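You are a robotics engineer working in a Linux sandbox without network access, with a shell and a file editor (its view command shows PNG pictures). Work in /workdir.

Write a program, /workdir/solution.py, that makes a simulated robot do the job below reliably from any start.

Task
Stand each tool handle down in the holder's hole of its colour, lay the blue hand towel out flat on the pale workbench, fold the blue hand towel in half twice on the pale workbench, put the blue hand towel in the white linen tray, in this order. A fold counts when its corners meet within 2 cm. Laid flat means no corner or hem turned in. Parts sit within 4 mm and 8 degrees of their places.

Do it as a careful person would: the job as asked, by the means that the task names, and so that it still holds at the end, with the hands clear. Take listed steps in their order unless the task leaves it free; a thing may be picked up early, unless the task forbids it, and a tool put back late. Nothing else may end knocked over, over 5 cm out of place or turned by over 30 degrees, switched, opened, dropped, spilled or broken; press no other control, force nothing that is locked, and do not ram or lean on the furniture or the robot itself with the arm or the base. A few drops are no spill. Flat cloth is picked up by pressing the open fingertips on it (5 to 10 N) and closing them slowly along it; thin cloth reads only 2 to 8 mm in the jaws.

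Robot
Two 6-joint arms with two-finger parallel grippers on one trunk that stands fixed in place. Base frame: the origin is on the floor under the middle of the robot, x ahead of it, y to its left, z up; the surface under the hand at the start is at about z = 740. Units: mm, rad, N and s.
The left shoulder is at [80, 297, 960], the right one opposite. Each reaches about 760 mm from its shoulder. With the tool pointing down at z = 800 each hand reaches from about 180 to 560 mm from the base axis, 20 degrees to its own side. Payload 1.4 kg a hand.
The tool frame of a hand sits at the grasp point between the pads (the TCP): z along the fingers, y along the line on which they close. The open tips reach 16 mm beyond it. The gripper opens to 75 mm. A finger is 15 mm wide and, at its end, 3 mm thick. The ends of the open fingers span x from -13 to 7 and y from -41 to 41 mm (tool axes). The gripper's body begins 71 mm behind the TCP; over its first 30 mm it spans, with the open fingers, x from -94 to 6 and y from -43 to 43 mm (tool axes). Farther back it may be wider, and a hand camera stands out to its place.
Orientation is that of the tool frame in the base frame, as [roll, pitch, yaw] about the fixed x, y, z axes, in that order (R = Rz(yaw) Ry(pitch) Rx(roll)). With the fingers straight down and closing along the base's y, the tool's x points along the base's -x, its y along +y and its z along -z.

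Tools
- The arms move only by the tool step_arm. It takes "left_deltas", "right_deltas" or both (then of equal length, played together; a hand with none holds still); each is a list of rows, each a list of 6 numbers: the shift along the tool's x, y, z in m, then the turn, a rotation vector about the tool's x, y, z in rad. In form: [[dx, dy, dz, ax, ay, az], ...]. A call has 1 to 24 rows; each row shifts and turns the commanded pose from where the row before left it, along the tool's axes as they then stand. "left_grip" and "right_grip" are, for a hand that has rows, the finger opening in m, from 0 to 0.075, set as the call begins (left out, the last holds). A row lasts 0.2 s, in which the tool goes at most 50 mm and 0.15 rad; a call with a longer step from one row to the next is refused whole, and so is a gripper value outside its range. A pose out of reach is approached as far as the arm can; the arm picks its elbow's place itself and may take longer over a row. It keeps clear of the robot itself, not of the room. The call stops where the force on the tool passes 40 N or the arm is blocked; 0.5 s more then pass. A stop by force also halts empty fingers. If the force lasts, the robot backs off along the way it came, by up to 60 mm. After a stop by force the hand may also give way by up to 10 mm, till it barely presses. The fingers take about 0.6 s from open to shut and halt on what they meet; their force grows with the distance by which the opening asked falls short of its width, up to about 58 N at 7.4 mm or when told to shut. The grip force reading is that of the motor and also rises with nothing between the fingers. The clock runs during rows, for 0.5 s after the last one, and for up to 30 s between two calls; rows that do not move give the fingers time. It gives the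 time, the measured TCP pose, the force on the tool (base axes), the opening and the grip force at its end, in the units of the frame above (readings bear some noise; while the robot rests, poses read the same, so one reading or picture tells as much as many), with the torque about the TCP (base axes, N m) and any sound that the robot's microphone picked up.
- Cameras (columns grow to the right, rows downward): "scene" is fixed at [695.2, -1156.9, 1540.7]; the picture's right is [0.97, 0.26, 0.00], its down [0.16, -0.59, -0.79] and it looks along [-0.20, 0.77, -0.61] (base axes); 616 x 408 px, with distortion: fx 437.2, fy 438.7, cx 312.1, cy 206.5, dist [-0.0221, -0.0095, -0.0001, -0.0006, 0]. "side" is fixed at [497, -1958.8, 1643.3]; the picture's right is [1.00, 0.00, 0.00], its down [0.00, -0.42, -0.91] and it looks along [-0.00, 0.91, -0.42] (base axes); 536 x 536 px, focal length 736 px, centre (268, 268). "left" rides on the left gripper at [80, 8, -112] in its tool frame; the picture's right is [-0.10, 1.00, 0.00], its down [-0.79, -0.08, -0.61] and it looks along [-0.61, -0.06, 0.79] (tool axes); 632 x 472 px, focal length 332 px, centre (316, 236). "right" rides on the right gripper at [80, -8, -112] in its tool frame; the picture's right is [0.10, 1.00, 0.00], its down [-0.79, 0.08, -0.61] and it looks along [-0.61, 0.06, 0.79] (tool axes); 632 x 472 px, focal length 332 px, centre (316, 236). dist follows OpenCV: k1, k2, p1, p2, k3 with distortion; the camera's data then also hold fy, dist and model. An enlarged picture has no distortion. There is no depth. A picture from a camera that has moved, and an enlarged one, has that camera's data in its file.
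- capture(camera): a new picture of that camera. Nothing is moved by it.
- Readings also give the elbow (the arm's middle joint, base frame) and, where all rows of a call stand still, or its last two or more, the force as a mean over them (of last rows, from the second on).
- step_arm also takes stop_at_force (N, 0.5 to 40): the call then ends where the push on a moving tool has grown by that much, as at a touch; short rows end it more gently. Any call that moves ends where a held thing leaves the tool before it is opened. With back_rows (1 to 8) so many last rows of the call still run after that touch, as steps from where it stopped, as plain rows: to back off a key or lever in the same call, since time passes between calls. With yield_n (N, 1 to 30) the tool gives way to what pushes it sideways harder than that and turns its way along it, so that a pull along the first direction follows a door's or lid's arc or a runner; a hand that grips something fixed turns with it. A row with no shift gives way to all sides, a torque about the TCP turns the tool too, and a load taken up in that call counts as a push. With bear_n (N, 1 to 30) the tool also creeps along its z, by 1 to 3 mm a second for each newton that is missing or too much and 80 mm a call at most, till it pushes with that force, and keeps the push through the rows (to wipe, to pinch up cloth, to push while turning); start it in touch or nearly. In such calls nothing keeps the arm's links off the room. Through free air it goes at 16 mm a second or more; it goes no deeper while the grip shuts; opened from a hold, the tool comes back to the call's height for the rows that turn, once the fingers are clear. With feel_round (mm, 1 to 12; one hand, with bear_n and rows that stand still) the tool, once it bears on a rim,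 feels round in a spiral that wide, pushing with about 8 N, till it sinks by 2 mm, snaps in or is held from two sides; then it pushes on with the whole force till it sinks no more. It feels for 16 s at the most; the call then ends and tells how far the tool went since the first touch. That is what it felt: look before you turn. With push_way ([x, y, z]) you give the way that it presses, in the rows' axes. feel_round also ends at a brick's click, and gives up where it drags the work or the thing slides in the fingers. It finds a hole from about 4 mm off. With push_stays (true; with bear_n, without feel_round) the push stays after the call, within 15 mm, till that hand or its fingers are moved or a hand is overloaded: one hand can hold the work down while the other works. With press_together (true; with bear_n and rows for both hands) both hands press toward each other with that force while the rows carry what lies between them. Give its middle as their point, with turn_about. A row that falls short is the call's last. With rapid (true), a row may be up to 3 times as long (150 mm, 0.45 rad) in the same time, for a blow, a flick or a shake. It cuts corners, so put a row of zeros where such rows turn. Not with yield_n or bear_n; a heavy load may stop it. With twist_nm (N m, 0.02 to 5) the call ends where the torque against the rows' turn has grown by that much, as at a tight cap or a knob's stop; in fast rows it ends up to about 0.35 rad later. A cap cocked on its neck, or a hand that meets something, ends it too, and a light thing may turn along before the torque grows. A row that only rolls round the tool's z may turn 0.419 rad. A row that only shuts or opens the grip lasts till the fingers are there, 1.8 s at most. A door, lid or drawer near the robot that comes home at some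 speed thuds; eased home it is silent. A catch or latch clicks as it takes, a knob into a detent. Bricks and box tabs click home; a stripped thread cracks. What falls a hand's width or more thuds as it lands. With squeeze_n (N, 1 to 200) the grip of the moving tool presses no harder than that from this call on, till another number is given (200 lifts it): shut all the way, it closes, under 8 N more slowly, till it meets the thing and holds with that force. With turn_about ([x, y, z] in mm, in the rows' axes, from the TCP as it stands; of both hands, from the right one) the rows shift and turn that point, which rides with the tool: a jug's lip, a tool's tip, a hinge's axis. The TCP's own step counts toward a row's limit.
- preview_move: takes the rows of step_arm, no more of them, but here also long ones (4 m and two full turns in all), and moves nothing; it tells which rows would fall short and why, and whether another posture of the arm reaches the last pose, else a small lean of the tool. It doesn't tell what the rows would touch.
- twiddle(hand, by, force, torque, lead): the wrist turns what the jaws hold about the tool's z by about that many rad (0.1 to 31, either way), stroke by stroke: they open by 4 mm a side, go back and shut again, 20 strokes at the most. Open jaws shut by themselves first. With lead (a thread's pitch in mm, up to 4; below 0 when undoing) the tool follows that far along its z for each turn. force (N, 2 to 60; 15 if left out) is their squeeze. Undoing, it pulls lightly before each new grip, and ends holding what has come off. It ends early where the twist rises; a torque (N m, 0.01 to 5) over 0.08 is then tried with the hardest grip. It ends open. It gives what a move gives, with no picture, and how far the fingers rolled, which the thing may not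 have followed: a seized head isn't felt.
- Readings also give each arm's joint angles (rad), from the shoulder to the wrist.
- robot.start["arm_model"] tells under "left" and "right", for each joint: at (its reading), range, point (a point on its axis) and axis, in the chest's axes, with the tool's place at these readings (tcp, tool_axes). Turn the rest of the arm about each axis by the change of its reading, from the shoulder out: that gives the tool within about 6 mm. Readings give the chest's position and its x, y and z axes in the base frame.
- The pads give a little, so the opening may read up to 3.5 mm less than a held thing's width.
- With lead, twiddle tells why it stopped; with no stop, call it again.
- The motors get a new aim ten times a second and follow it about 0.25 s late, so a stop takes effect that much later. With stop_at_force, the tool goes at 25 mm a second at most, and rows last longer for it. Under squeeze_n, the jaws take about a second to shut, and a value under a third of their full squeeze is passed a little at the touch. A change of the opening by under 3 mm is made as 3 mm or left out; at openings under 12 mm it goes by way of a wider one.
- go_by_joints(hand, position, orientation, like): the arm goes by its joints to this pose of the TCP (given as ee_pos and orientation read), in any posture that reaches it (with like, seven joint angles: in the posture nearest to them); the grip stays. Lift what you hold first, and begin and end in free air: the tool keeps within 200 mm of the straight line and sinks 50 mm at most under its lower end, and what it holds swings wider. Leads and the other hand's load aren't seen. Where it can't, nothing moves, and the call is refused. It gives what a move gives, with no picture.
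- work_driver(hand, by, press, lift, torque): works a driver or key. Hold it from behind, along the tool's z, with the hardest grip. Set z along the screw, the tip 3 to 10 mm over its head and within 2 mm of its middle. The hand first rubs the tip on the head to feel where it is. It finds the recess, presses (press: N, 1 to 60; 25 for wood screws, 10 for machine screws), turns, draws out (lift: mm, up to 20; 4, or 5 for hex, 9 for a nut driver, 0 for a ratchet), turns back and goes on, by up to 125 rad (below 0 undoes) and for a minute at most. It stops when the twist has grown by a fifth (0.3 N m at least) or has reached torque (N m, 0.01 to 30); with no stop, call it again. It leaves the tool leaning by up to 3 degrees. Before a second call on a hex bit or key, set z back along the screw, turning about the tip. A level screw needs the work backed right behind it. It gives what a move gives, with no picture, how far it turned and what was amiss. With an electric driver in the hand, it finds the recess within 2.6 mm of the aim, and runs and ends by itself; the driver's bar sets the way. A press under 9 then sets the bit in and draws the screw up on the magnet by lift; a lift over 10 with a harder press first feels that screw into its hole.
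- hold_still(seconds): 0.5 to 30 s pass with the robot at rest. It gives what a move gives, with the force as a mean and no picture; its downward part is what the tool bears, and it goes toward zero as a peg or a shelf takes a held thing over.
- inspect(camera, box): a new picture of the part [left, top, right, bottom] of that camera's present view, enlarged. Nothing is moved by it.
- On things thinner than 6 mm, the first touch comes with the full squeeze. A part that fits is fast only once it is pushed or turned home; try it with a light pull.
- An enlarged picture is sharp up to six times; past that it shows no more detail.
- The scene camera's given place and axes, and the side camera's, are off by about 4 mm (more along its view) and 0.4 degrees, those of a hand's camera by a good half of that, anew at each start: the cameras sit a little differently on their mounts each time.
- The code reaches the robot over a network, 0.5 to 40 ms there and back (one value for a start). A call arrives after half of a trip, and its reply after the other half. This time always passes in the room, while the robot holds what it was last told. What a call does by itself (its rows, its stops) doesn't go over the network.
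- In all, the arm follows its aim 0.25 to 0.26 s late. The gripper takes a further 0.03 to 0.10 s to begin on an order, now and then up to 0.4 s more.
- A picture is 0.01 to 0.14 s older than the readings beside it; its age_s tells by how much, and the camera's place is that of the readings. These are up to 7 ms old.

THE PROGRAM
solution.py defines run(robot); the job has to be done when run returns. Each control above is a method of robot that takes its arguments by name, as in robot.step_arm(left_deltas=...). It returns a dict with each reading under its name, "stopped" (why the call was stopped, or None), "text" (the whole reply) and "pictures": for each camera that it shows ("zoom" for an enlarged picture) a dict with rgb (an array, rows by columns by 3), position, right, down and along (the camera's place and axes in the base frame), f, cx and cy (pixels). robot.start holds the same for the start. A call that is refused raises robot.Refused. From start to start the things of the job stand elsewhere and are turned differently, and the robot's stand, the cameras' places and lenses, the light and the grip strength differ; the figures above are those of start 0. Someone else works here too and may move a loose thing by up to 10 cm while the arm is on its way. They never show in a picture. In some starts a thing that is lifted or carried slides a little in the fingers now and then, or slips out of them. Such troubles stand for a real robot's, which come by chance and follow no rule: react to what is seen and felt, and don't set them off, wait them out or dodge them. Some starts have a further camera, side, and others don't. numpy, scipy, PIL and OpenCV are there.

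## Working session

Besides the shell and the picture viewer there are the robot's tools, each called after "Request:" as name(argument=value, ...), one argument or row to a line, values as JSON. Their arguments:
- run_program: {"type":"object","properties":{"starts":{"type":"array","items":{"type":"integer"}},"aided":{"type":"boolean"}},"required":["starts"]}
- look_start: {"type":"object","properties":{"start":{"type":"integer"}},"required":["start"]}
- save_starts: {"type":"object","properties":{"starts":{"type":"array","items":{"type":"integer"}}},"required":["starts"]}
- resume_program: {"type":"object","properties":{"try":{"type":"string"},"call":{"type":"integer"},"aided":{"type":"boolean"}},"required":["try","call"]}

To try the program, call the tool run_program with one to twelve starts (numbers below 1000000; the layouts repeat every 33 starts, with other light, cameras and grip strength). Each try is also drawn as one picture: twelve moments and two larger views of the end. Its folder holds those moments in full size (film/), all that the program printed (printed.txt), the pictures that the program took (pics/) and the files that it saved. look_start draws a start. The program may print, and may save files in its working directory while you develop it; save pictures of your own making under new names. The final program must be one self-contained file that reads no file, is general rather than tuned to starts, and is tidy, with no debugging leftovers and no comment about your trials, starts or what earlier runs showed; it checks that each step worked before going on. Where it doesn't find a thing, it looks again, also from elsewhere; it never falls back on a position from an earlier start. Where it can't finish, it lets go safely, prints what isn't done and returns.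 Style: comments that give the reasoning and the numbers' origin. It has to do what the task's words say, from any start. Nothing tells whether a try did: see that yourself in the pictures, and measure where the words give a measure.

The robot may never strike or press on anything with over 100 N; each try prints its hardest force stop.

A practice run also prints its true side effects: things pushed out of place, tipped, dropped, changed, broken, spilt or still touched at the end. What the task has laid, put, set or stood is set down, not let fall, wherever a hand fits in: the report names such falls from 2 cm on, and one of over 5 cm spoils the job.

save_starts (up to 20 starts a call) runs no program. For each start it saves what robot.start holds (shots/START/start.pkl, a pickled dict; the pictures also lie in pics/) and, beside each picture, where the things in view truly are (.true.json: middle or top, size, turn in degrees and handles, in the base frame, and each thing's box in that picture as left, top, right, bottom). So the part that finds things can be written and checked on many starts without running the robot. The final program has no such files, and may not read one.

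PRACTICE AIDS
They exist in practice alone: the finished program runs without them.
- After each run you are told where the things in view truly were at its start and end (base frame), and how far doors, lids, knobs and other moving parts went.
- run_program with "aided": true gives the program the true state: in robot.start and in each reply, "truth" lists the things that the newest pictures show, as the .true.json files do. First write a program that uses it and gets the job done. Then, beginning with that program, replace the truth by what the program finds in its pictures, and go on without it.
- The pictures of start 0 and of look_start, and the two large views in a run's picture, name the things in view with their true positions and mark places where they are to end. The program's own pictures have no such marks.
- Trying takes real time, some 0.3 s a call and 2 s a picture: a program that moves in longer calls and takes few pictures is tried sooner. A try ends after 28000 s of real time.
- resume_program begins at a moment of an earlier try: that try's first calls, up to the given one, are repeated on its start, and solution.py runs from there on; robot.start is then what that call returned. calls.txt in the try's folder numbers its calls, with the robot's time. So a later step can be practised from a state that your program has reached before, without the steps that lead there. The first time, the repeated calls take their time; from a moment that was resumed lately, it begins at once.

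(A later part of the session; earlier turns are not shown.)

```bash
cd /workdir && cat exp/dev.py exp/t19.py exp/t17.py exp/lib.py build.sh m2.sh w.sh v.sh
```

```text
import pickle, time, os, copy
np.set_printoptions(precision=1,suppress=True,linewidth=200)
def dump(name,obj): pickle.dump(obj,open(name+'.pkl','wb'))
class Spy:
    """counts calls and keeps the newest truth"""
    def __init__(s,robot,n=0): s._r=robot; s.n=n; s.start=robot.start; s.Refused=robot.Refused; s.truth={}; s.last=robot.start; s._t(robot.start)
    def _t(s,r):
        for t in r.get('truth') or []: s.truth[t['name']]=t
    def __getattr__(s,name):
        def f(**kw):
            s.n+=1; r=getattr(s._r,name)(**kw); s._t(r)
            if 'clock' in r: s.last=r
            if r.get('stopped') or 'out of reach' in r['text']: log('   !',s.n,[l[-170:] for l in extra(r)])
            return r
        return f
def extra(r): return [l for l in r['text'].split('\n') if not l.startswith(('left_','right_','chest','clock')) and 'joints allow' not in l]
def checkpoint(rig,name,more=None):
    dump('cp_'+name,(rig.robot.n,{h:dict(a.__dict__) for h,a in rig.arms.items()},rig.gripper,(more,rig.gains,'v2'))); log('CHECKPOINT',name,'call',rig.robot.n,'clock',rig.robot.last['clock'])
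def restore(robot,path):
    n,arms,gr,more=pickle.load(open('/workdir/runs/'+path+'.pkl','rb'))
    rig=Rig.__new__(Rig); rig.robot=Spy(robot,n); rig.gripper=gr; rig.arms={}
    for h,d in arms.items(): a=Arm.__new__(Arm); a.__dict__.update(d); rig.arms[h]=a
    if isinstance(more,tuple) and more[-1]=='v2': more,rig.gains,_=more
    else: rig.gains={h:48/np.mean(pickle.load(open('/workdir/shots/%s/start.pkl'%path.split('start')[1].split('/')[0],'rb'))['pictures'][h]['rgb'][-70:-5,200:450,:3],axis=(0,1)) for h in HANDS}
    for h,a in rig.arms.items():
        if not hasattr(a,'picture'): a.picture=pickle.load(open('/workdir/shots/%s/start.pkl'%path.split('start')[1].split('/')[0],'rb'))['pictures'][h]
    rig.more=more
    return rig
def scene(rig,centre=(380,-30,800),half=330,cam='scene'):
    p=SC.get(cam)
    if p is None: p=SC[cam]=rig.call('capture',camera=cam)['pictures'][cam]
    v=View(p,(p['position'],camera_axes(p))); c=v.project(centre); r=half*v.f/norm(vec(centre)-v.position); h,w=v.rgb.shape[:2]
    box=[max(0,c[0]-r),max(0,c[1]-r*h/w),min(w,c[0]+r),min(h,c[1]+r*h/w)]
    return rig.call('inspect',camera=cam,box=[int(b) for b in box])['pictures']['zoom']
SC={}
def tow(rig,msg=''):
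    t=rig.robot.truth.get('blue hand towel',{}); print('  [',rig.robot.n,msg,'] towel',t.get('own_corners'),'open',t.get('lies_open'),'top',t.get('top_z'),{k:v for k,v in t.items() if k not in('name','centre','corners','top_z','own_corners','lies_open','box')})
    return np.array(t.get('own_corners',[]))
def state(rig,h,msg=''):
    a=rig.arms[h]; r=rig.robot.last; print('  [',rig.robot.n,msg,']',h,a.pose[0],'F',a.force,'open',a.opening,r[h+'_grip_force'],'lag',(a.command-a.q)*1000,extra(r))
def dist(c): print('   edges',[round(norm(c[k]-c[(k+1)%4])) for k in range(4)],'diag',round(norm(c[0]-c[2])),round(norm(c[1]-c[3])))
def pinch0(rig,spots,width=36,z=762,steps=(24,12,0),n=7):
    hs=list(spots)
    up={h:(vec(p,820),R) for h,(p,R) in spots.items()}
    rig.move(up,grips={h:width for h in hs}); rig.settle(up,2.5)
    rig.move({h:(vec(p,z),R) for h,(p,R) in spots.items()},speed=80)
    rig.still(hs,8,bear_n=n)
    for h in hs: state(rig,h,'bear')
    for w in steps:
        rig.still(hs,4,grips={h:w for h in hs},bear_n=n)
    for h in hs: state(rig,h,'closed')
def restore2(robot,path,n):
    rig=restore(robot,path); rig.robot.n=n
    for a in rig.arms.values(): a.read(robot.start); a.command=a.q.copy()
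    return rig
def survey0(rig,name,y=-70):
    views=[]
    for l,r in (((270,1000,5),(350,1020,20)),((430,1060,30),(330,940,-12))):
        rig.move({'left':(vec(l[0],y+135,l[1]),facing(-8,l[2])),'right':(vec(r[0],y-135,r[1]),facing(8,r[2]))},grips={'left':75,'right':75})
        views+=[rig.look(h) for h in HANDS]
    ch=Chart(views); im=ch.rgb.copy(); m=patches(ch.blue)[0]
    cv2.drawContours(im,[outline(m).astype(int)],-1,(255,255,0),1)
    c=tow(rig,name)
    if len(c):
        dist(c)
        for k,p in enumerate(c): u=tuple(map(int,TABLE.pixel(p))); cv2.circle(im,u,4,(255,0,0),1); cv2.putText(im,str(k+1),u,0,.5,(255,255,255))
    print('   area',m.sum()); cv2.imwrite(f'chart_{name}.png',im[:700,400:1000,::-1]); dump('views_'+name,[v.__dict__ for v in views])
    return ch,c
def two(x,z,lean,w=250,y=-70,yaw=20): return {'left':(vec(x,y+w/2,z),facing(-yaw,lean)),'right':(vec(x,y-w/2,z),facing(yaw,lean))}
def ways(*ps): return {h:[p[h] for p in ps] for h in HANDS}
def seq(pts,ns):
    out={h:[] for h in HANDS}
    for a,b,n in zip(pts,pts[1:],ns):
        for h in HANDS: out[h]+=[between(a[h],b[h],(i+1)/n) for i in range(n)]
    return out
def stretch(rig,x,z,lean,w,y=-70,yaw=20):
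    for k in range(10):
        rig.move(two(x,z,lean,w,y,yaw),speed=60)
        got=rig.pose('left')[0][1]-rig.pose('right')[0][1]
        print('   w',w,'got',round(got),[rig.arms[h].force for h in HANDS])
        if got<w-12: return got
        w+=12
    return got
def near_corner(rig,h,p,yaw,name=None):
    pose=(vec(p+35*toward(yaw),850),facing(yaw)); rig.move({h:pose},grips={h:75}); v=rig.look(h)
    g=Grid(p-110,p+110,0.5); ch=Chart([v],g); m=patches(ch.blue)[0]
    cs=corners_of(rim(m,g)); c=min(cs,key=lambda c:norm(c.point-p))
    print('   corner',c.point,'angle',round(c.angle),'inward',round(heading(c.inward)),'flaw',round(c.flaw,2))
    return c
def pinch1(rig,spots,width=28,steps=(19,12,0),n=7,lift=45,look=False):
    hs=list(spots)
    at=lambda z:{h:(vec(p,z),R) for h,(p,R) in spots.items()}
    rig.move(at(800),grips={h:width for h in hs})
    rig.move(at(770),speed=80); rig.settle(at(770),3); rig.move(at(761),speed=50)
    rig.still(hs,6,bear_n=n)
    print('   at',[rig.pose(h)[0]-vec(spots[h][0],0) for h in hs])
    if look: [rig.look(h) for h in hs]
    for w in steps: rig.still(hs,3,grips={h:w for h in hs},bear_n=n)
    rig.move({h:raised(rig.pose(h),lift) for h in hs},speed=90)
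    for h in hs: state(rig,h,'lifted')
    if look: [rig.look(h) for h in hs]
    assert all(rig.arms[h].opening>1 for h in hs)
def start_no():
    import re
    m=re.search(r'start(\d+)',os.getcwd()); return int(m.group(1)) if m else -1

class Chart:
    def __init__(self, views, grid=TABLE, z=CLOTH):
        self.grid = grid
        self.rgb = np.zeros(grid.shape + (3,), np.uint8)
        best = np.full(grid.shape, np.inf, np.float32)
        places = grid.places().astype(np.float32)
        for view in views:
            plan, seen = view.plan(grid, z)
            seen &= view.plan_mask(grid, z, ~grown(shrunk(blackish(view.rgb) & ~bluish(view.rgb), 2), 4))
            height = view.position[2] - z
            slope = np.linalg.norm(places - view.position[:2].astype(np.float32), axis=2) / height
            blur = height * (1 + slope ** 2)
            better = seen & (slope < 1.9) & (blur < best)
            self.rgb[better], best[better] = plan[better], blur[better]
        self.blue,self.seen=silhouette(views,bluish,grid,z)

def log(*a):
    with open('log.txt','a') as f: print(*a,file=f)
def run(robot):
    import traceback
    try: main(robot)
    except Exception as e: print('EXC',repr(e)[:200],[(f.name,f.lineno) for f in traceback.extract_tb(e.__traceback__)][1:])
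def keep(w): return {k:(v.__dict__ if isinstance(v,Box) else [b.__dict__ for b in v] if k=='things' else v) for k,v in w.__dict__.items() if k not in('rig','arms','views','towel')}
def as_box(d): b=Box.__new__(Box); b.__dict__.update(d); return b
def revive(robot,path):
    rig=restore(robot,path); w=Cloth.__new__(Cloth); d=dict(rig.more); d['things']=[as_box(b) for b in d['things']]
    if d.get('tray'): d['tray']=as_box(d['tray'])
    w.__dict__.update(d); w.rig=rig; w.arms=rig.arms; return rig,w
def load_views(path,gains=1):
    out=[]
    for d in pickle.load(open(path if path.startswith(('/','runs')) else '/workdir/runs/'+path+'.pkl','rb')):
        v=View.__new__(View); v.__dict__.update(d); out.append(v)
    return out
def save_chart(w,name,extra=()):
    ch=Chart(w.views); im=ch.rgb.copy(); T=Towel(w.views)
    cv2.drawContours(im,[outline(T.mask).astype(int)],-1,(255,255,0),1)
    t=w.rig.robot.truth.get('blue hand towel',{}); c=np.array(t.get('own_corners',[]))
    for k,p in enumerate(c): u=tuple(map(int,TABLE.pixel(p))); cv2.circle(im,u,4,(255,0,0),1); cv2.putText(im,str(k+1),u,0,.5,(255,255,255))
    y=int(w.y+760); cv2.imwrite(f'chart_{name}.png',im[20:660,y-230:y+230,::-1]); dump('views_'+name,[v.__dict__ for v in w.views])
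    b,s=T.rectangle()
    log('  ',name,w.rig.robot.n,'open',t.get('lies_open'),'top',t.get('top_z'),'rect',b.middle,round(b.yaw),2*b.half,'stray',round(s),'area',T.area, 'edges',[round(norm(c[k]-c[(k+1)%4])) for k in range(len(c))])
def corners(rig,msg,cam=None):
    if cam: scene(rig,(550,-50,950),420,cam)
    else: rig.look('left')
    t=rig.robot.truth['blue hand towel']; log('  ',rig.robot.n,msg,[rig.pose(h)[0].round().tolist() for h in HANDS],[[int(v) for v in c] for c in t['own_corners']],t['lies_open'],'top',t['top_z'])
def prev(rig,h,pose):
    a=rig.arms[h]
    try: q=a.solve(pose)
    except OutOfReach: return 'no ik'
    r=rig.robot._r.preview_move(**{h+'_deltas':[a.row(a.command,q).tolist()]}); rig.robot.n+=1; return r['text'][:200]
def look_corners(w,name):
    T=w.survey(); save_chart(w,name); c=np.array(w.rig.robot.truth['blue hand towel']['own_corners']); log(c.tolist(),{k:v for k,v in w.rig.robot.truth['blue hand towel'].items() if k not in('name','centre','corners','top_z','own_corners','lies_open','box')})
    checkpoint(w.rig,name,keep(w)); return T
def do_fold(w,ends,half,landings,span=SPAN):
    t=time.time(); pinch,path=w.plan_fold(ends,half,landings); log('planned',time.time()-t,[[(p[h][0].round().tolist(),round(heading(-p[h][1][:,0])),round(np.degrees(np.arccos(-p[h][1][2,2])))) for h in HANDS] for p in (pinch,path[1],path[-1])])
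    log(w.pinch(pinch,span),[a.opening for a in w.arms.values()])
    w.go(*path[:2],speed=130); w.rig.still(HANDS,5); corners(w.rig,'hang','scene')
    w.go(*path[2:],speed=110); corners(w.rig,'down','scene'); w.release(HANDS)
def main(robot):
    rig,w=revive(robot,'027_start198/cp_p1'); b=Towel(load_views('027_start198/views_1')).rectangle()[0]
    ends=[b.middle+s*(b.half[1]-INSET)*b.axes[1] for s in (1,-1)]
    do_fold(w,ends,237,[(vec(w.edge+205,w.limit-205-d),a) for a in (45,-45,35,-35) for d in (0,30)])
    b=look_corners(w,'f1').rectangle()[0]
    ends=[b.middle+s*(b.half[1]-15)*b.axes[1] for s in (1,-1)]
    do_fold(w,ends,148,[(vec(w.edge+150,w.y-30),a) for a in (0,20,-20,40,-40)],44)
    look_corners(w,'f2')
def closer(w,h,c,yaw):
    pose=w.arms[h].eased((vec(c.point+35*toward(yaw),860),facing(yaw,-15))); w.go({h:pose},grips={h:75})
    T=Towel([w.rig.look(h)],Grid(c.point-110,c.point+110,0.5))
    return min(T.corners,key=lambda k:norm(k.point-c.point))
def near_pair(T):
    cs=T.corners; n=len(T.rim)
    pairs=[(a.flaw+b.flaw+abs((b.index-a.index)%n-290)/30+(a.point[0]+b.point[0])/400,a,b) for a in cs for b in cs if a is not b]
    return min(pairs,key=lambda p:p[0])[1:]
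def main(robot):
    t=time.time(); v=start_no()//33%6
    span,force,end,rel=[(36,7,0,1),(36,10,1,1),(44,7,1,0),(44,10,0,1),(36,7,1,2),(40,7,0,2)][v]; log('variant',span,force,end,rel)
    rig=Rig(Spy(robot)); views=calibrate(rig); checkpoint(rig,'cal'); dump('views_cal',[w.__dict__ for w in views])
    tw=Toolwork(rig,views); tw.find_holes(views); w=Towelwork(rig,views,tw.holder())
    for k in range(4):
        T=w.survey(); save_chart(w,str(k)); checkpoint(rig,f'p{k}',keep(w))
        if k==3: break
        a,b=near_pair(T); poses={}
        for h,c,s in (('left',a,1),('right',b,-1)):
            c=closer(w,h,c,heading(c.inward)+45*s); yaw=heading(c.inward)+45*s
            p=c.point+9*toward(yaw)+(span/2+3)*toward(yaw-90*s)
            while p[0]<w.edge+16: p+=toward(yaw)
            poses[h]=w.touching(h,p,yaw,span)
        held=w.pinch(poses,span,force); log('   held',held,[w.arms[h].opening for h in HANDS],[rig.robot.last[h+'_grip_force'] for h in HANDS])
        if len(held)<2:
            rig.move({h:raised(poses[h],8) for h in HANDS}); rig.still(HANDS,3,grips=dict.fromkeys(HANDS,span)); rig.move({h:raised(poses[h],60) for h in HANDS}); continue
        W=296-2*span-20
        w.go(w.abreast(330,950,15,W,15),w.abreast(500,1245,80,W,15),speed=170)
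        for W in np.arange(W+12,300,12):
            w.go(w.abreast(500,1245,80,W,15),speed=60); got=rig.pose('left')[0][1]-rig.pose('right')[0][1]
            if got<W-11: break
        W=got+2; A=lambda x,z,lean,yaw=0,more=0: w.abreast(x,z,lean,W+more,yaw); xn=w.edge+50
        x=max(x for x in range(600,int(xn+480),5) if all(w.arms[h].reaches(p) for h,p in A(x,1160,88,18).items())); log('   W',round(W),'x',x,'xn',xn)
        w.go(A(x,1160,88,18),speed=100); rig.still(HANDS,6); checkpoint(rig,f'hang{k}',keep(w)|{'W':W,'x':x})
        w.go(A(x,1135,85,18),A(x-90,1070,65,15),A(x-345,850,-15),speed=150)
        if end==0: w.go(A(xn+12,780,-35),A(xn+8,759,-25),speed=80)
        else: w.go(A(xn+32,815,-35),A(xn+50,765,-35),A(xn+8,760,-25),speed=80)
        if rel==0: rig.still(HANDS,3,grips=dict.fromkeys(HANDS,span))
        else:
            rig.still(HANDS,3,bear_n=4)
            for o in (14,span*0.7,span):
                rows={f'{h}_deltas':[[0,w.arms[h].side*span/12000,0,0,0,0]]*2 for h in HANDS}
                rig.call('step_arm',**rows,left_grip=o/1000,right_grip=o/1000,bear_n=4)
            if rel==2:
                rows={f'{h}_deltas':[[0.004*0.9,w.arms[h].side*0.002,0.004*0.42,0,0,0]]*4 for h in HANDS}
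                rig.call('step_arm',**rows,bear_n=4)
            for h in HANDS: w.arms[h].command=w.arms[h].q.copy()
        rig.move({h:raised(rig.pose(h),60) for h in HANDS},speed=90)
    log(time.time()-t)
import glob,pickle,sys,time
for f in sorted(glob.glob('/workdir/src/*.py')): exec(compile(open(f).read(),f,'exec'))
exec(open('/workdir/exp/dev.py').read())
np.set_printoptions(precision=1,suppress=True,linewidth=200)
def show(ims,cols=3,out='/tmp/m.png'):
    ims=[np.dstack([i]*3) if i.ndim==2 else i for i in ims]; ims=[(i*255 if i.dtype==bool else i).astype(np.uint8) for i in ims]
    h=max(i.shape[0] for i in ims); w=max(i.shape[1] for i in ims); M=np.zeros((h*((len(ims)+cols-1)//cols),w*cols,3),np.uint8)
    for k,i in enumerate(ims): M[h*(k//cols):h*(k//cols)+i.shape[0],w*(k%cols):w*(k%cols)+i.shape[1]]=i
    if M.shape[1]>1900: M=cv2.resize(M,None,fx=1900/M.shape[1],fy=1900/M.shape[1],interpolation=cv2.INTER_AREA)
    cv2.imwrite(out,M[...,::-1])
def load_views(path,gains=1):
    out=[]
    for d in pickle.load(open(path,'rb')):
        v=View.__new__(View); v.__dict__.update(d); v.rgb=np.clip(v.rgb*gains,0,255).astype(np.uint8); out.append(v)
    return out
import json
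def rig_of(path):
    n,arms,gr,more=pickle.load(open('/workdir/runs/'+path+'.pkl','rb')); out={}
    for h,d in arms.items(): a=Arm.__new__(Arm); a.__dict__.update(d); out[h]=a
    return out,gr,more[1]
def pic_view(f,arms,gr,gains,hand=None):
    """a saved picture as a calibrated View (links from the nominal camera pose)"""
    d=json.load(open(f[:-4]+'.json')); d['rgb']=cv2.imread(f)[...,::-1]; zoom='zoom' in f
    hand=hand or ('left' if 'left' in f else 'right'); a=arms[hand]
    R=camera_axes(d)@a.mount[1].T; R=turn(rotvec(R)); p=vec(d['position'])-R@a.mount[0]
    q=a.invert((p,R),vec(0.4,0.4,1.6,1.0,1.57,0.2))
    return View(d,a.camera_pose(a.true_pose(q+a.bend(q))),None if zoom else gr[hand],gains[hand])
#!/bin/bash
# build.sh [exp files...] : library + experiment -> solution.py
cd /workdir
if [ $# -eq 0 ]; then cat src/*.py > solution.py; else cat $(ls src/*.py | grep -v 90_) exp/dev.py "$@" > solution.py; fi
python3 -m py_compile solution.py
#!/bin/bash
# m2.sh cols width files... : montage
python3 - "$@" <<'P'
import sys,cv2,numpy as np
cols=int(sys.argv[1]); W=int(sys.argv[2]); fs=sys.argv[3:]; ims=[]
hs=[cv2.imread(f) for f in fs]; H=int(max(W*i.shape[0]/i.shape[1] for i in hs)); H=min(H,int(W*1.2))
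for f,im in zip(fs,hs):
    s=min(W/im.shape[1],H/im.shape[0]); im=cv2.resize(im,None,fx=s,fy=s,interpolation=cv2.INTER_AREA)
    c=np.zeros((H,W,3),np.uint8); c[:im.shape[0],:im.shape[1]]=im[:H,:W]; cv2.putText(c,f.replace('pics/','').replace('/workdir/runs/','')[-34:],(3,12),0,.4,(0,255,255)); ims.append(c)
while len(ims)%cols: ims.append(np.zeros_like(ims[0]))
cv2.imwrite('/tmp/m.png',np.vstack([np.hstack(ims[i:i+cols]) for i in range(0,len(ims),cols)]))
P
#!/bin/bash
# w.sh cols pattern [scale]: montage of newest run's new pictures (skips the replayed ones)
d=$(ls -d /workdir/runs/* | tail -1); cd $d; rm -f /tmp/m.png
python3 - "$@" <<'P'
import sys,glob,cv2,numpy as np,re
cols=int(sys.argv[1]); pat=sys.argv[2] if len(sys.argv)>2 else '.'; sl=sys.argv[3] if len(sys.argv)>3 else ':'
fs=[f for f in sorted(glob.glob('*.png'))+sorted(glob.glob('pics/*.png')) if re.search(pat,f) and 'film' not in f]
fs=eval('fs['+sl+']'); W=min(632,1896//cols); H=W*472//632; ims=[]
for f in fs:
    im=cv2.imread(f); s=min(W/im.shape[1],H/im.shape[0]); im=cv2.resize(im,None,fx=s,fy=s,interpolation=cv2.INTER_AREA)
    c=np.zeros((H,W,3),np.uint8); c[:im.shape[0],:im.shape[1]]=im[:H,:W]; cv2.putText(c,f.split('/')[-1],(3,12),0,.45,(0,255,255)); ims.append(c)
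while len(ims)%cols: ims.append(np.zeros_like(ims[0]))
cv2.imwrite('/tmp/m.png',np.vstack([np.hstack(ims[i:i+cols]) for i in range(0,len(ims),cols)])); print(len(fs),'pictures')
P
#!/bin/bash
# v.sh [skip] : montage of the newest run's charts and pictures
d=$(ls -d /workdir/runs/* | tail -1); cd $d
python3 - "$@" <<'P'
import sys,glob,cv2,numpy as np
skip=int(sys.argv[1]) if len(sys.argv)>1 else 0
last=int(sys.argv[2]) if len(sys.argv)>2 else 999
fs=sorted(glob.glob('chart_*.png'))+[f for f in sorted(glob.glob('pics/*.png')) if not f.endswith(('_side.png','_scene.png'))][skip:last]
ims=[]
for f in fs:
    im=cv2.imread(f); s=min(474/im.shape[1],400/im.shape[0]); im=cv2.resize(im,None,fx=s,fy=s,interpolation=cv2.INTER_AREA)
    c=np.zeros((400,474,3),np.uint8); c[:im.shape[0],:im.shape[1]]=im; cv2.putText(c,f.split('/')[-1],(3,12),0,.45,(0,255,255)); ims.append(c)
ims=ims[:20]
while len(ims)%4: ims.append(np.zeros_like(ims[0]))
cv2.imwrite('/tmp/m.png',np.vstack([np.hstack(ims[i:i+4]) for i in range(0,len(ims),4)]))
P
```

```bash
cd /workdir && cat src/40_calib.py src/50_tool_sight.py
```

```text
# ---------------------------------------------------------------- calibration

# Where the left hand goes to look at the bench (x, y, z, yaw, lean).  The postures span those of the job
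# and stay 100 mm over anything on the bench.  The right hand takes them mirrored and half a round later,
# so that the hands are never both near the middle.
SURVEY = [(330, 300, 900, -85, -20), (440, 280, 920, -10, 30), (330, 250, 1000, 0, 0), (400, 220, 900, 60, 0),
          (330, 130, 960, 20, 0), (440, 70, 910, -20, 20), (290, 60, 910, -50, 0), (420, 150, 920, -70, 5)]
FINGERTIPS = np.array([[4.8, -39.7, TIP], [4.8, 39.7, TIP]])      # the open tips' corners that the camera sees


def woody(rgb):
    """Pale wood under any of the lights: clearly more red than blue, and not as red as paint."""
    red, green, blue = np.moveaxis(rgb.astype(np.float32) + 1, -1, 0)
    return (red > 1.25 * blue) & (green > 1.12 * blue) & (green > 0.7 * red) & (red > 60)


def gripper_outline(pictures):
    """The gripper is what stays dark or grey while the room passes behind it.  Returns its mask and its two tips."""
    stack = np.array([picture["rgb"][..., :3] for picture in pictures])
    bright = np.percentile(stack.max(axis=3), 70, axis=0)
    level = (np.median(bright[-60:, 250:380]) + np.median(bright[:150])) / 2
    colourless = np.ptp(stack, axis=3).max(axis=0) < 30        # facets that catch the light
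    mask = patches(cv2.morphologyEx(((bright < level) | colourless).astype(np.uint8), cv2.MORPH_OPEN, disc(1)))[0]
    middle = int(pictures[0]["cx"])
    tips = []
    for first, part in ((0, mask[:, :middle]), (middle, mask[:, middle:])):
        rows, columns = np.nonzero(part)
        tips.append((first + columns[rows <= rows.min() + 1].mean(), rows.min()))
    mask[:np.min(tips, axis=0)[1].astype(int) - 2] = False
    holes = ndimage.binary_fill_holes(np.pad(mask, ((0, 1), (0, 0)), constant_values=True))[:-1]
    return grown(holes, 3), np.array(tips)


def bench_features(view):
    """SIFT features of the picture laid onto the bench, where grain looks alike from every side."""
    grid = Grid(view.position[:2] - 400, view.position[:2] + 400, 1.0)
    plan, seen = view.plan(grid)
    seen &= np.linalg.norm(grid.places() - view.position[:2], axis=2) < 1.7 * (view.position[2] - BENCH)
    grey = np.log(cv2.cvtColor(plan, cv2.COLOR_RGB2GRAY).astype(np.float32) + 10)
    weight = seen.astype(np.float32)
    detail = grey - cv2.blur(grey * weight, (21, 21)) / np.maximum(cv2.blur(weight, (21, 21)), 1e-3)
    left, top, width, height = cv2.boundingRect(seen.astype(np.uint8))
    crop = np.s_[top:top + height, left:left + width]
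    image = np.clip(128 + 600 * detail * weight, 0, 255).astype(np.uint8)[crop]
    sift = cv2.SIFT_create(0, 3, 0.02, 12)
    found = {key.pt: key for key in sift.detect(image, shrunk(seen, 4).astype(np.uint8)[crop])}
    keys = sorted(found.values(), key=lambda key: -key.response)[:1500]
    for key in keys:
        key.angle = 0       # the plan's turn is known to a few degrees
    keys, descriptors = sift.compute(image, keys)
    pixels = np.array([key.pt for key in keys]) + (left, top)
    places = grid.place(pixels)
    rays = (np.column_stack([places, np.full(len(places), BENCH)]) - view.position) @ view.axes
    # Only open, pale wood is the bench top itself: the tool board is darker, and its rest is crossed by tools.
    smooth = cv2.medianBlur(plan, 9)
    wood = woody(smooth) & seen
    pale = wood & (smooth[..., 1] > 0.72 * np.percentile(np.r_[smooth[..., 1][wood], 0], 85))
    on_wood = shrunk(pale | ~seen, 18)[tuple(pixels.astype(int).T[::-1])]
    descriptors /= np.linalg.norm(descriptors, axis=1, keepdims=True) + 1e-6
    return places.astype(np.float32), rays / rays[:, 2:], descriptors, on_wood


def match_features(a, b):
    """Index pairs of features that look alike and agree on one warp of the plan."""
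    likeness = a[2] @ b[2].T
    for axis in range(2):       # 6 degrees and 25 mm of error shift a feature by less than this
        likeness[np.abs(a[0][:, axis, None] - b[0][:, axis]) > 80] = 0
    rows, best = np.arange(len(likeness)), likeness.argmax(axis=1)
    first = likeness[rows, best]
    likeness[rows, best] = 0
    clear = (1 - first < 0.65 * (1 - likeness.max(axis=1))) & (first > 0.7)
    pairs = np.column_stack([rows[clear], best[clear]])
    if len(pairs) < 15:
        return pairs[:0]
    agree = cv2.findHomography(a[0][pairs[:, 0]], b[0][pairs[:, 1]], cv2.RANSAC, 5.0)[1]
    pairs = pairs[agree.ravel() > 0] if agree is not None else pairs[:0]
    return pairs[::max(1, len(pairs) // 80)] if len(pairs) >= 12 else pairs[:0]


def fit_errors(arms, shots):
    """Fit both arms' errors to the shots, each (hand, link angles, picture).  Returns the gripper masks."""
    outlines = {hand: gripper_outline([shot[2] for shot in shots if shot[0] == hand]) for hand in HANDS}
    features = [bench_features(View(picture, arms[hand].camera_pose(arms[hand].true_pose(links)), outlines[hand][0]))
                for hand, links, picture in shots]
    matches = []
    for i, j in itertools.combinations(range(len(shots)), 2):
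        a, b = match_features(features[i], features[j]).T
        matches.append((np.full(len(a), i), np.full(len(a), j), features[i][1][a], features[j][1][b], features[i][3][a] & features[j][3][b]))
    first, second, rays_first, rays_second, on_wood = map(np.concatenate, zip(*matches))
    if min(np.bincount(np.r_[first, second], minlength=len(shots))[[s[0] == hand for s in shots]].sum()
           for hand in HANDS) < 300:
        raise Failed("the hand cameras see too little of the bench to calibrate the arms")
    lens = {hand: picture for hand, _, picture in shots}

    def misfits(x):
        errors = dict(zip(HANDS, x.reshape(2, -1) * Arm.SPREAD))
        poses = [arms[hand].camera_pose(arms[hand].true_pose(links, errors[hand]), errors[hand]) for hand, links, _ in shots]
        positions, axes = (np.array(part) for part in zip(*poses))
        slopes, hits = [], []
        for index, rays in ((first, rays_first), (second, rays_second)):
            rays = np.einsum("nij,nj->ni", axes[index], rays)
            slopes.append(rays[:, :2] / rays[:, 2:])
            hits.append(positions[index, :2] + slopes[-1] * (BENCH - positions[index, 2:]))
        # Two sights of one thing meet the bench at the same place, or, if it stands higher, apart along
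        # `way` only.  The gaps are scaled to a 300 mm high camera, lest a shrunk world fit best.
        gap = (hits[0] - hits[1]) * 600 / (positions[first, 2:] + positions[second, 2:] - 2 * BENCH)
        way = (slopes[0] - slopes[1]) / (np.linalg.norm(slopes[0] - slopes[1], axis=1, keepdims=True) + 1e-6)
        seen = np.r_[gap[:, 0] * way[:, 1] - gap[:, 1] * way[:, 0], (gap * way).sum(axis=1)[on_wood]]
        tips = [View(lens[hand], arms[hand].true_mount(errors[hand])).project(FINGERTIPS) - outlines[hand][1]
                for hand in HANDS]
        return seen, np.r_[np.ravel(tips) / 0.7, x]

    x = np.zeros(2 * len(Arm.SPREAD))
    for scale in (30, 15, 8, 4, 2, 1.5, 1, 1, 1, 1):
        seen, priors = misfits(x)
        # Matches of one picture share that picture's error, so about thirty of them count as one.
        weights = np.r_[1 / np.sqrt(30 * (scale ** 2 + seen ** 2)), np.ones(len(priors))]
        now = np.r_[seen, priors]
        jacobian = np.array([np.concatenate(misfits(x + 1e-3 * e)) - now for e in np.eye(len(x))]).T * 1e3
        x -= np.linalg.lstsq(jacobian * weights[:, None], now * weights, rcond=None)[0]
    misfit = float(np.median(np.abs(misfits(x)[0])))
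    for hand, errors in zip(HANDS, x.reshape(2, -1)):
        arms[hand].errors = errors * Arm.SPREAD
    return {hand: outlines[hand][0] for hand in HANDS}, misfit


def calibrate(rig):
    """Find this start's errors of joints and cameras from pictures of the bench.  Returns those views."""
    shots = [(hand, rig.arms[hand].links(), rig.robot.start["pictures"][hand]) for hand in HANDS]
    for k in range(len(SURVEY)):
        x, y, z, yaw, lean = SURVEY[k]
        left = vec(x, y, z), facing(yaw, lean)
        x, y, z, yaw, lean = SURVEY[(k + len(SURVEY) // 2) % len(SURVEY)]
        rig.move({"left": left, "right": (vec(x, -y, z), facing(-yaw, lean))}, grips={hand: 75 for hand in HANDS})
        shots += [(hand, rig.arms[hand].links(), rig.call("capture", camera=hand)["pictures"][hand]) for hand in HANDS]
    rig.gripper, misfit = fit_errors(rig.arms, shots)
    for hand in HANDS:      # the gripper's body is a neutral grey; it is made to read 48
        body = [picture["rgb"][-70:-5, 200:450, :3] for seen_by, _, picture in shots if seen_by == hand]
        rig.gains[hand] = 48 / np.mean(body, axis=(0, 1, 2))
    print(f"calibrated: pictures agree within {misfit:.2f} mm")
    arms = rig.arms
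    return [View(picture, arms[hand].camera_pose(arms[hand].true_pose(links)), rig.gripper[hand], rig.gains[hand])
            for hand, links, picture in shots]



# ---------------------------------------------------------------- seeing the tools and their holder

COLOURS = ("green", "red", "black", "yellow", "blue")
# Sizes measured in pictures.
HANDLE_LENGTH, HANDLE_RADIUS = 106.0, 6.5
ON_REST = BENCH + 27.0          # a tool's axis as it lies in the notches of the rest
HOLDER_TOP = BENCH + 54.0
HOLE_RADIUS, RING_RADIUS, HOLE_PITCH = 7.7, 13.0, 36.0


def channels(rgb):
    return np.moveaxis(cv2.GaussianBlur(rgb, (3, 3), 0).astype(np.float32) + 4, -1, 0)


def painted(rgb, colour):
    """Where a picture has a handle's or ring's colour, by ratios that shadows don't change."""
    red, green, blue = channels(rgb)
    return {"red": (red > 2.0 * green) & (blue > 0.75 * green),
            "green": (green > 1.35 * red) & (green > 1.2 * blue),
            "blue": (blue > 1.9 * red) & (blue > 1.4 * green),
            "yellow": (green > 2.1 * blue) & (green > 0.7 * red) & (red > green),
            "black": (green < 85) & (red < 1.3 * blue) & (blue < 1.3 * red) & (green < 1.2 * red),
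            # Seen from the side, the black handle mirrors the bench and its neighbours.
            "dark": (green < 80) & (red < 1.7 * green) & (green < 1.3 * red) & (blue < 1.4 * red)}[colour]


def whitish(rgb):
    red, green, blue = channels(rgb)
    return (green > 85) & (red < 1.25 * blue) & (blue < 1.2 * red)


def annulus(inner, outer, step):
    """A kernel that takes the mean over a ring."""
    reach = int(outer / step) + 1
    radii = step * np.hypot(*np.mgrid[-reach:reach + 1, -reach:reach + 1])
    kernel = ((radii >= inner) & (radii <= outer)).astype(np.float32)
    return kernel / kernel.sum()


def find_ring(view, colour, near=None):
    """The middle of the empty hole with a ring of that colour on white, or None."""
    middle, reach = (view.position[:2], 350) if near is None else (near, 24)
    masks = painted(view.rgb, colour), whitish(view.rgb)
    for step in (2.0, 0.4):
        grid = Grid(middle - reach - 20, middle + reach + 20, step)
        paint, white = (view.plan_mask(grid, HOLDER_TOP, mask).astype(np.float32) for mask in masks)
        band, around = annulus(HOLE_RADIUS + 0.5, RING_RADIUS, step), annulus(RING_RADIUS, RING_RADIUS + 5, step)
        scores = cv2.filter2D(paint, -1, band) * cv2.filter2D(white - paint, -1, around)
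        _, score, _, pixel = cv2.minMaxLoc(scores)
        middle, reach = grid.place(pixel), 4
    return middle if score > 0.25 else None


class Handle:
    """A lying tool's handle in one view, taken to be level and as high as on the rest."""

    def __init__(self, view, grid, patch, plan, seen):
        points = grid.place(np.argwhere(patch)[:, ::-1])
        middle, way, scatter = fit_line(points)
        ends = middle + np.outer(np.percentile((points - middle) @ way, [0.5, 99.5]) + [-0.5, 0.5], way)
        # Seen at a slant, the rim of a round end covers more than its middle does.
        slant = np.abs((ends - view.position[:2]) @ way) / (view.position[2] - ON_REST)
        self.whole = grid.sample(seen, ends + np.outer([-4, 4], way)).all()
        ends += np.outer([1, -1] * slant * 0.7 * HANDLE_RADIUS, way)
        self.length = norm(ends[1] - ends[0])
        self.likely = 2.3 < scatter < 7 and (0.7 if self.whole else 0.35) < self.length / HANDLE_LENGTH < 1.3
        # Beyond the neck comes the steel ferrule, which is greyer than the wood to either side of it.
        ferrule = []
        for end, out in zip(ends, (-way, way)):
            strip = end + np.arange(4, 15)[:, None, None] * out + np.outer([-2, -1, 0, 1, 2, -11, -9, 9, 11], [-out[1], out[0]])
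            colour = np.log(grid.sample(plan, strip) + 10.0).mean(axis=0)
            tint = colour[:, 2] - colour[:, 0]
            ferrule.append(min(abs(tint[:5].mean() - tint[5:7].mean()), abs(tint[:5].mean() - tint[7:].mean())))
        self.sure = abs(ferrule[1] - ferrule[0])
        self.ends = np.column_stack([ends if ferrule[1] > ferrule[0] else ends[::-1], [ON_REST] * 2])   # butt, neck
        self.way = unit(self.ends[1] - self.ends[0])
        self.middle = self.ends.mean(axis=0)
        self.eye = view.position


def handles(view, colour):
    """What looks like a lying handle of that colour, whole ones and those of the right length first."""
    grid = Grid(view.position[:2] - 330, view.position[:2] + 330, 0.7)
    plan, seen = view.plan(grid, ON_REST)
    mask = view.plan_mask(grid, ON_REST, painted(view.rgb, colour))
    mask = grown(shrunk(shrunk(grown(mask, 2), 2), 4), 4)       # fill highlights, drop thin shadows
    found = [Handle(view, grid, patch, plan, seen) for patch in patches(mask, 800)]
    return sorted((h for h in found if h.likely), key=lambda h: (not h.whole, abs(h.length - HANDLE_LENGTH)))


def meeting(eyes, points):
    """The place nearest to the rays from the eyes through the points."""
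    across = [np.eye(3) - np.outer(unit(p - eye), unit(p - eye)) for eye, p in zip(eyes, points)]
    return np.linalg.lstsq(sum(across), sum(a @ eye for a, eye in zip(across, eyes)), rcond=None)[0]


def upright_handle(view, colour, hole, lowest):
    """Where a handle stands or hangs near a hole, judged in the upright plane through the hole that faces the
    camera.  Returns that plane's level direction, the offset of the handle's lowest part along it, its slant
    (mm per mm) and the height of that part; or None.  Nothing under the height `lowest` is looked at."""
    ahead = unit(hole - view.position[:2])
    across = vec(-ahead[1], ahead[0])
    offsets, heights = np.arange(-30, 30, 0.25), np.arange(lowest, lowest + 50, 0.5)
    points = vec(hole, 0) + offsets[:, None] * vec(across, 0) + heights[:, None, None] * UP
    pixels = view.project(points).astype(np.float32)
    mask = painted(view.rgb, "dark" if colour == "black" else colour)
    mask = cv2.remap(mask.astype(np.float32), pixels, None, cv2.INTER_LINEAR) > 0.5
    for patch in patches(grown(shrunk(shrunk(grown(mask, 3), 3), 6), 6), 1000):
        first, last = offsets[patch.argmax(axis=1)], offsets[::-1][patch[:, ::-1].argmax(axis=1)]
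        rows = np.flatnonzero(patch.any(axis=1) & (abs(last - first - 2 * HANDLE_RADIUS) < 3))
        rows = rows[rows < rows.min(initial=len(heights)) + 56]     # higher up the fingers hide it
        if len(rows) > 20:
            foot = heights[patch.any(axis=1).argmax()]
            slant, offset = np.polyfit(heights[rows] - foot, (first + last)[rows] / 2, 1)
            dip = (view.position[2] - foot) / norm(hole - view.position[:2])
            return across, offset, slant, foot + dip * (HANDLE_RADIUS - 2)
    return None
```

```bash
cd /workdir && cat src/55_tools.py; cat runs/033_start198/log.txt; ls runs/033_start198 runs/033_start198/pics | tail -50
```

```text
# ---------------------------------------------------------------- standing the tools in the holder

# A lying tool is taken with the fingers leaning toward its butt.  It then stands upright when they lean by
# 90 degrees less that, which keeps the camera over the rest.  More lean, or a hold farther from the butt,
# would bring the fingers' slanting backs onto the rest's second rail.
PICK_LEAN, HOLD_AT = 28.0, 60.0
BITE = 10.5                     # the TCP over the tool's axis: the fingertips then reach 8 mm under it
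HOLE_DEPTH = 36.0
OVER_TOOLS = HOLDER_TOP + 150   # the TCP passes over standing tools at this height
LOOKOUTS = [(340, 300, -90, -20), (470, 300, -90, -5), (300, 400, 0, 0), (500, 380, 0, 30), (520, 160, 0, 30),
            (330, 130, 0, 0), (250, 300, 0, -10), (450, 0, -20, 25)]      # x, y, yaw, lean


class Toolwork:
    """The left hand stands the tools in their holes, while the right hand's camera watches from the side."""

    def __init__(self, rig, views):
        self.rig, self.arm = rig, rig.arms["left"]
        self.views = list(views)        # the newest last
        self.holes = {}
        self.notches = {}               # where each tool lay on the rest
        self.standing = set()

    def look(self):
        self.views.append(self.rig.look("left"))
        return self.views[-1]

    def go(self, *poses, **options):
        """Move the left hand; being stopped on the way, as by a tool slipping out, fails the step."""
        trouble = self.rig.move({"left": list(poses)}, **options)
        if trouble:
            raise Failed(trouble)

    def rise(self):
        point, rotation = self.arm.pose
        self.go(self.arm.eased((vec(point[:2], max(point[2], OVER_TOOLS)), rotation)))

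    def look_round(self):
        for x, y, yaw, lean in LOOKOUTS:
            self.go(self.arm.eased((vec(x, y, OVER_TOOLS + 15), facing(yaw, lean))), grips={"left": 75})
            yield self.look()

    # The holder

    def find_holes(self, views):
        """Each hole is where the views agree.  Filled or hidden holes keep their place in the row."""
        found = {colour: [] for colour in COLOURS}
        for view in views:
            for colour in set(COLOURS) - self.standing:
                found[colour] += [ring for ring in [find_ring(view, colour)] if ring is not None]
        found = {colour: np.median(rings, axis=0) for colour, rings in found.items() if rings}
        if self.holes and found:
            old, new = np.array([self.holes[colour] for colour in found]), np.array(list(found.values()))
            spin = turn([0, 0, np.arctan2(cross(old - old[0], new - new[0]).sum(), ((old - old[0]) * (new - new[0])).sum())])
            found = {colour: new.mean(axis=0) + spin[:2, :2] @ (hole - old.mean(axis=0)) for colour, hole in self.holes.items()}
        if len(found) == len(COLOURS) and abs(np.ptp(self.along_row(found)) - 4 * HOLE_PITCH) < 8:
            self.holes = found
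            return True
        return False

    @staticmethod
    def along_row(holes):
        points = np.array(list(holes.values()))
        return points @ fit_line(points)[1]

    def holder(self):
        """The holder and what stands in it, as things to keep clear of."""
        middle, way, _ = fit_line(np.array(list(self.holes.values())))
        return [Box(middle, heading(way), 190, 60, HOLDER_TOP)] + [
            Box(self.holes[colour], 0, 24, 24, HOLDER_TOP + 120) for colour in self.standing]

    def watch(self):
        """From here the right camera looks along the row at 25 degrees, so that no tool hides another."""
        place = self.holder()[0].middle - 450 * toward(65)
        self.rig.move({"right": (vec(place, 960), facing(65, 40))})

    # Picking a tool up

    def glimpses(self, colour):
        """Where a tool may lie: by the pictures at hand, newest first, and then by new ones."""
        for view in itertools.chain(self.views[:-22:-1], self.look_round()):
            yield from handles(view, colour)[:1]

    def find_tool(self, colour):
        """Bring the camera over the tool and return its butt and neck."""
        tried = []
        for handle in self.glimpses(colour):
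            if any(norm(handle.middle - middle) < 25 for middle in tried):
                continue
            tried.append(handle.middle)
            for _ in range(3):
                middle, yaw = handle.middle, heading(handle.way)
                poses = [(middle + vec(20 * toward(way), height), facing(way, lean)) for height in (58, 100, 190)
                         for way in sorted((yaw, yaw + 180), key=lambda way: abs(wrap(way + 60))) for lean in (-PICK_LEAN, -10, 10)]
                poses = [pose for pose in poses if self.arm.reaches(pose) and clear_of(self.holder() + [BEAM], pose, 75, 8)]
                if not poses:
                    break
                self.go_over(poses[0], 75)
                near = [seen for seen in handles(self.look(), colour) if norm(seen.middle - middle) < 130]
                if not near:
                    break
                handle = near[0]
                if handle.whole:
                    return self.fix_height(colour, handle)[::self.right_way(colour, handle)]
            self.rise()
        raise Failed("it is nowhere to be seen")

    def right_way(self, colour, handle):
        """1 if the views of this handle agree on which end is its butt, -1 if they say it is the other.
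        In the gripper's shadow the ferrule is hard to make out, so earlier views have their say."""
        vote = handle.sure
        for view in self.views[-2:-22:-1]:
            if abs(vote) > 0.3:
                break
            vote += sum(other.sure * (other.way @ handle.way) for other in handles(view, colour)
                        if other.whole and norm(other.middle - handle.middle) < 15)
        return 1 if vote >= 0 else -1

    def fix_height(self, colour, handle):
        """A handle that seems as long as it is lies as high as on the rest; any other takes a second view."""
        if abs(handle.length - HANDLE_LENGTH) < 2.5:
            return handle.ends
        point, rotation = self.arm.pose
        aside = 45 * rotation[:, 1] * np.sign((point[:2] - self.holder()[0].middle) @ rotation[:2, 1])
        self.go((point + aside + 30 * UP, rotation))
        ends = handle.eye + (handle.ends - handle.eye) * HANDLE_LENGTH / handle.length
        for other in handles(self.look(), colour)[:1]:
            if other.whole and norm(other.ends[0] - handle.ends[0]) < 25:
                ends = (ends + [meeting((handle.eye, other.eye), pair) for pair in zip(handle.ends, other.ends)]) / 2
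        ends[:, 2] = np.maximum(ends[:, 2], BENCH + HANDLE_RADIUS)
        return ends

    def go_over(self, pose, opening):
        """Go to a pose the straight way if that is clear of the holder and its tools, else over them."""
        now = self.arm.pose
        if all(clear_of(self.holder(), between(now, pose, share), opening, 6) for share in np.linspace(0.1, 0.9, 9)):
            self.go(pose, grips={"left": opening})
        else:
            above = [self.arm.eased((vec(point[:2], OVER_TOOLS), rotation)) for point, rotation in (now, pose)]
            self.go(*above, pose, grips={"left": opening})

    def grasp(self, ends, lean, flip=0):
        """The pose that holds a lying tool; flipped, the camera is on the side of its tip."""
        way = unit(ends[1] - ends[0])
        rotation = facing(heading(way) + flip, lean + np.degrees(np.arcsin(way[2])) * (-1 if flip else 1))
        return ends[0] + HOLD_AT * way + (BITE if lean < 0 else BITE - 2) * UP, rotation

    def take(self, pose):
        self.go_over(raised(pose, 25), 26)
        self.rig.settle({"left": raised(pose, 25)}, 2.5)
        self.go(pose, speed=50)
        self.rig.settle({"left": pose})
        self.rig.still(["left"], 4, grips={"left": 0})
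        if not 8 < self.arm.opening < 16:
            raise Failed(f"the fingers closed to {self.arm.opening:.0f} mm")

    def pick_up(self, colour):
        """Take the tool so that it can be stood upright.  Returns its butt in the tool frame."""
        for _ in range(2):
            ends = self.find_tool(colour)
            self.notches.setdefault(colour, ends)
            boxes = self.holder() + [BEAM]
            pose = self.grasp(ends, -PICK_LEAN)
            if self.arm.reaches(pose) and clear_of(boxes, pose, 26):
                self.take(pose)
                point, rotation = self.arm.pose
                return rotation.T @ (ends[0] - point) * [1, 0, 1]       # the fingers centre it
            # A tool that has fallen awkwardly goes back into its notch first.
            for lean, flip in itertools.product((0, 15, -15), (0, 180)):
                pose, back = self.grasp(ends, lean, flip), self.grasp(self.notches[colour], lean, flip)
                if self.arm.reaches(pose, back) and clear_of(boxes, pose, 26, 0):
                    self.take(pose)
                    self.go(raised(pose, 70), speed=100)
                    self.go(raised(back, 60), raised(back, 15))
                    self.rig.settle({"left": raised(back, 15)})
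                    self.go(back, speed=50)
                    self.rig.still(["left"], 3, grips={"left": 26})
                    self.go(raised(back, 50))
                    self.look()
                    break
            else:
                break
        raise Failed("it lies where the hand can't take it")

    # Putting it into its hole

    def sight(self, colour, butt):
        """Compare the held handle with its ring in both hand cameras.  Each tells how far they are apart across
        its view, whatever the error in its own pose.  Returns the hole, the butt and the handle's slant."""
        hole = self.holes[colour]
        # Faint first guesses from the arm's readings stand in for a view that fails.
        ways, holes, offsets, slants = list(0.1 * np.eye(2)), list(0.1 * hole), list(0.1 * (butt[:2] - hole)), [0, 0]
        feet = []
        for view in (self.look(), self.rig.look_closely("right", vec(hole, HOLDER_TOP + 20), 55)):
            ring = find_ring(view, colour, hole)
            seen = None if ring is None else upright_handle(view, colour, ring, HOLDER_TOP + 8)
            if seen is not None:
                for column, value in zip((ways, holes, offsets, slants, feet), (seen[0], seen[0] @ ring) + seen[1:]):
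                    column.append(value)
        if not feet:
            return None
        hole, offset, slant = np.linalg.lstsq(ways, np.column_stack([holes, offsets, slants]), rcond=None)[0].T
        return hole, vec(hole + offset, feet[0]), slant

    def insert(self, colour, held):
        """Stand the held tool in its hole; `held` is its butt in the tool frame."""
        rig, rotation = self.rig, facing(0, 90 - PICK_LEAN)

        def butt():
            return self.arm.pose[0] + self.arm.pose[1] @ held

        def over(place, height):
            return vec(place, HOLDER_TOP + height) - rotation @ held, rotation

        hole = self.holes[colour]
        midway = vec(hole[0] - 150, (hole[1] + self.arm.pose[0][1]) / 2, 890), facing(-60, 0)
        self.go(raised(self.arm.pose, 35), midway, over(hole - (60, 0), 45), over(hole, 32))
        for attempt in range(10):
            self.go(over(hole, 18), speed=60)
            seen = self.sight(colour, butt())
            if seen is None:
                # The holder may have been moved: look at it from farther back, and come again.
                self.go(over(hole - (90, 0), 50))
                if self.arm.opening < 8 or not self.find_holes([self.look()]):
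                    raise Failed("the tool or its hole is out of sight")
                hole = self.holes[colour]
                self.go(over(hole - (60, 0), 45), over(hole, 32))
                continue
            hole, foot, slant = seen
            held = self.arm.pose[1].T @ (foot - self.arm.pose[0])
            if norm(slant) > 0.08 and attempt < 6:      # it has turned in the fingers by more than the hole allows
                rotation = turn(np.arctan(vec(slant[1], -slant[0], 0))) @ rotation
                continue
            # The wrist is soft: a butt that lands on the rim slides away from the robot, so aim a little short.
            aim = hole - ((1.2, 2.5, 0.0)[attempt % 3], 0)
            self.go(over(aim, 6), speed=50)
            rig.settle({"left": over(aim, 6)}, 1.0)
            self.go(over(aim, -9), speed=30)
            if butt()[2] < HOLDER_TOP - 4:
                break
        else:
            raise Failed("it would not go into its hole")
        # Go down till the camera is just over the lying tools; the tool slides the last few millimetres.
        room = hand_points(over(hole, 0), 13)[:, 2].min() - (ON_REST + HANDLE_RADIUS + 6)
        self.go(over(hole, -np.clip(room, 12, HOLE_DEPTH - 3)), speed=45)
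        rig.still(["left"], 3, grips={"left": 24})
        point = self.arm.pose[0]
        self.go(*[(point + shift, rotation) for shift in ((0, 0, 14), (-30, 0, 28), (-70, 0, 55))])

    def stands(self, colour):
        """Seen by the right camera: the handle comes straight up out of its hole."""
        hole = self.holes[colour]
        view = self.rig.look_closely("right", vec(hole, HOLDER_TOP + 20), 55)
        seen = upright_handle(view, colour, hole, HOLDER_TOP + 8)
        return seen is not None and abs(seen[1]) < 10 and abs(seen[2]) < 0.14 and seen[3] < HOLDER_TOP + 13

    def let_go(self, colour):
        """After a failed step: a tool still in the hand is laid back into its notch, and the hand goes up."""
        self.go(self.arm.eased(raised(self.arm.pose, 45)))
        if 8 < self.arm.opening < 16 and colour in self.notches:
            back = self.grasp(self.notches[colour], -PICK_LEAN)
            self.go((vec(back[0][:2], 890), facing(-60, 0)), raised(back, 30), raised(back, 2))
            self.rig.still(["left"], 3, grips={"left": 26})
        self.rise()
        self.views.clear()

    def run(self):
        """Returns the colours of the tools that don't stand in their holes."""
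        if not (self.find_holes(self.views) or self.find_holes(self.look_round())):
            return list(COLOURS)
        self.watch()
        # From the far end of the row, so that the right camera's view of the next hole stays free.
        for colour in sorted(COLOURS, key=lambda colour: -self.holes[colour][1]):
            for _ in range(4):
                try:
                    self.insert(colour, self.pick_up(colour))
                except Failed as failure:
                    print(f"the {colour} tool: {failure}")
                    self.let_go(colour)
                if self.stands(colour):
                    self.standing.add(colour)
                    break
        self.rise()
        return [colour for colour in COLOURS if not self.stands(colour)]
planned 1.874746322631836 [[([441.0, 84.0, 758.0], -87, 0), ([455.0, -185.0, 758.0], -87, 0)], [([411.0, 103.0, 1022.0], -45, 10), ([602.0, -87.0, 1022.0], -50, 40)], [([249.0, -59.0, 764.0], -45, 0), ([440.0, -249.0, 764.0], -45, 0)]]
['left'] [2.1, 0.0]
   85 hang [[410.0, 105.0, 1017.0], [598.0, -83.0, 1025.0]] [[384, 124, 784], [562, -15, 741], [361, -5, 741], [467, 126, 783]] 0.2 top 1012.0
   87 down [[249.0, -63.0, 768.0], [442.0, -248.0, 764.0]] [[369, 131, 746], [531, -34, 741], [354, -6, 741], [423, 83, 758]] 0.24 top 790.0
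   f1 98 open 0.24 top 787.0 rect [384.4 -18. ] -31 [199.  220.8] stray 93 area 31661.0 edges [232, 179, 115, 74]
[[368.0, 131.0, 745.0], [531.0, -34.0, 741.0], [354.0, -6.0, 741.0], [424.0, 84.0, 755.0]] {}
CHECKPOINT f1 call 98 clock 135.5
planned 1.0180795192718506 [[([435.0, 67.0, 759.0], -121, 12), ([334.0, -103.0, 759.0], 59, 12)], [([442.0, 10.0, 933.0], -90, 12), ([442.0, -188.0, 933.0], 90, 12)], [([302.0, 10.0, 764.0], -90, 12), ([302.0, -188.0, 764.0], 90, 12)]]
['left'] [2.2, 0.0]
   112 hang [[438.0, 6.0, 931.0], [441.0, -187.0, 931.0]] [[389, 34, 854], [508, 33, 827], [489, 11, 806], [432, -1, 895]] 0.12 top 941.0
   114 down [[301.0, 2.0, 764.0], [296.0, -186.0, 765.0]] [[291, -8, 741], [422, 50, 749], [428, 23, 749], [313, -29, 741]] 0.15 top 815.0
   f2 125 open 0.17 top 810.0 rect [384.  -43.2] -24 [222.3 112. ] stray 40 area 24121.0 edges [175, 33, 138, 41]
[[274.0, -22.0, 741.0], [430.0, 58.0, 741.0], [438.0, 26.0, 743.0], [313.0, -33.0, 741.0]] {}
CHECKPOINT f2 call 125 clock 168.8
chart_f1.png
chart_f2.png
cp_f1.pkl
cp_f2.pkl
film
film.png
log.txt
pics
printed.txt
solution.py
views_f1.pkl
views_f2.pkl

runs/033_start198/pics:
086_right.json
086_right.png
105_scene.json
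105_scene.png
106_zoom.json
106_zoom.png
108_zoom.json
108_zoom.png
113_left.json
113_left.png
114_right.json
114_right.png
117_left.json
117_left.png
118_right.json
118_right.png
120_left.json
120_left.png
121_right.json
121_right.png
137_zoom.json
137_zoom.png
140_zoom.json
140_zoom.png
144_left.json
144_left.png
145_right.json
145_right.png
147_left.json
147_left.png
148_right.json
148_right.png
151_left.json
151_left.png
152_right.json
152_right.png
```

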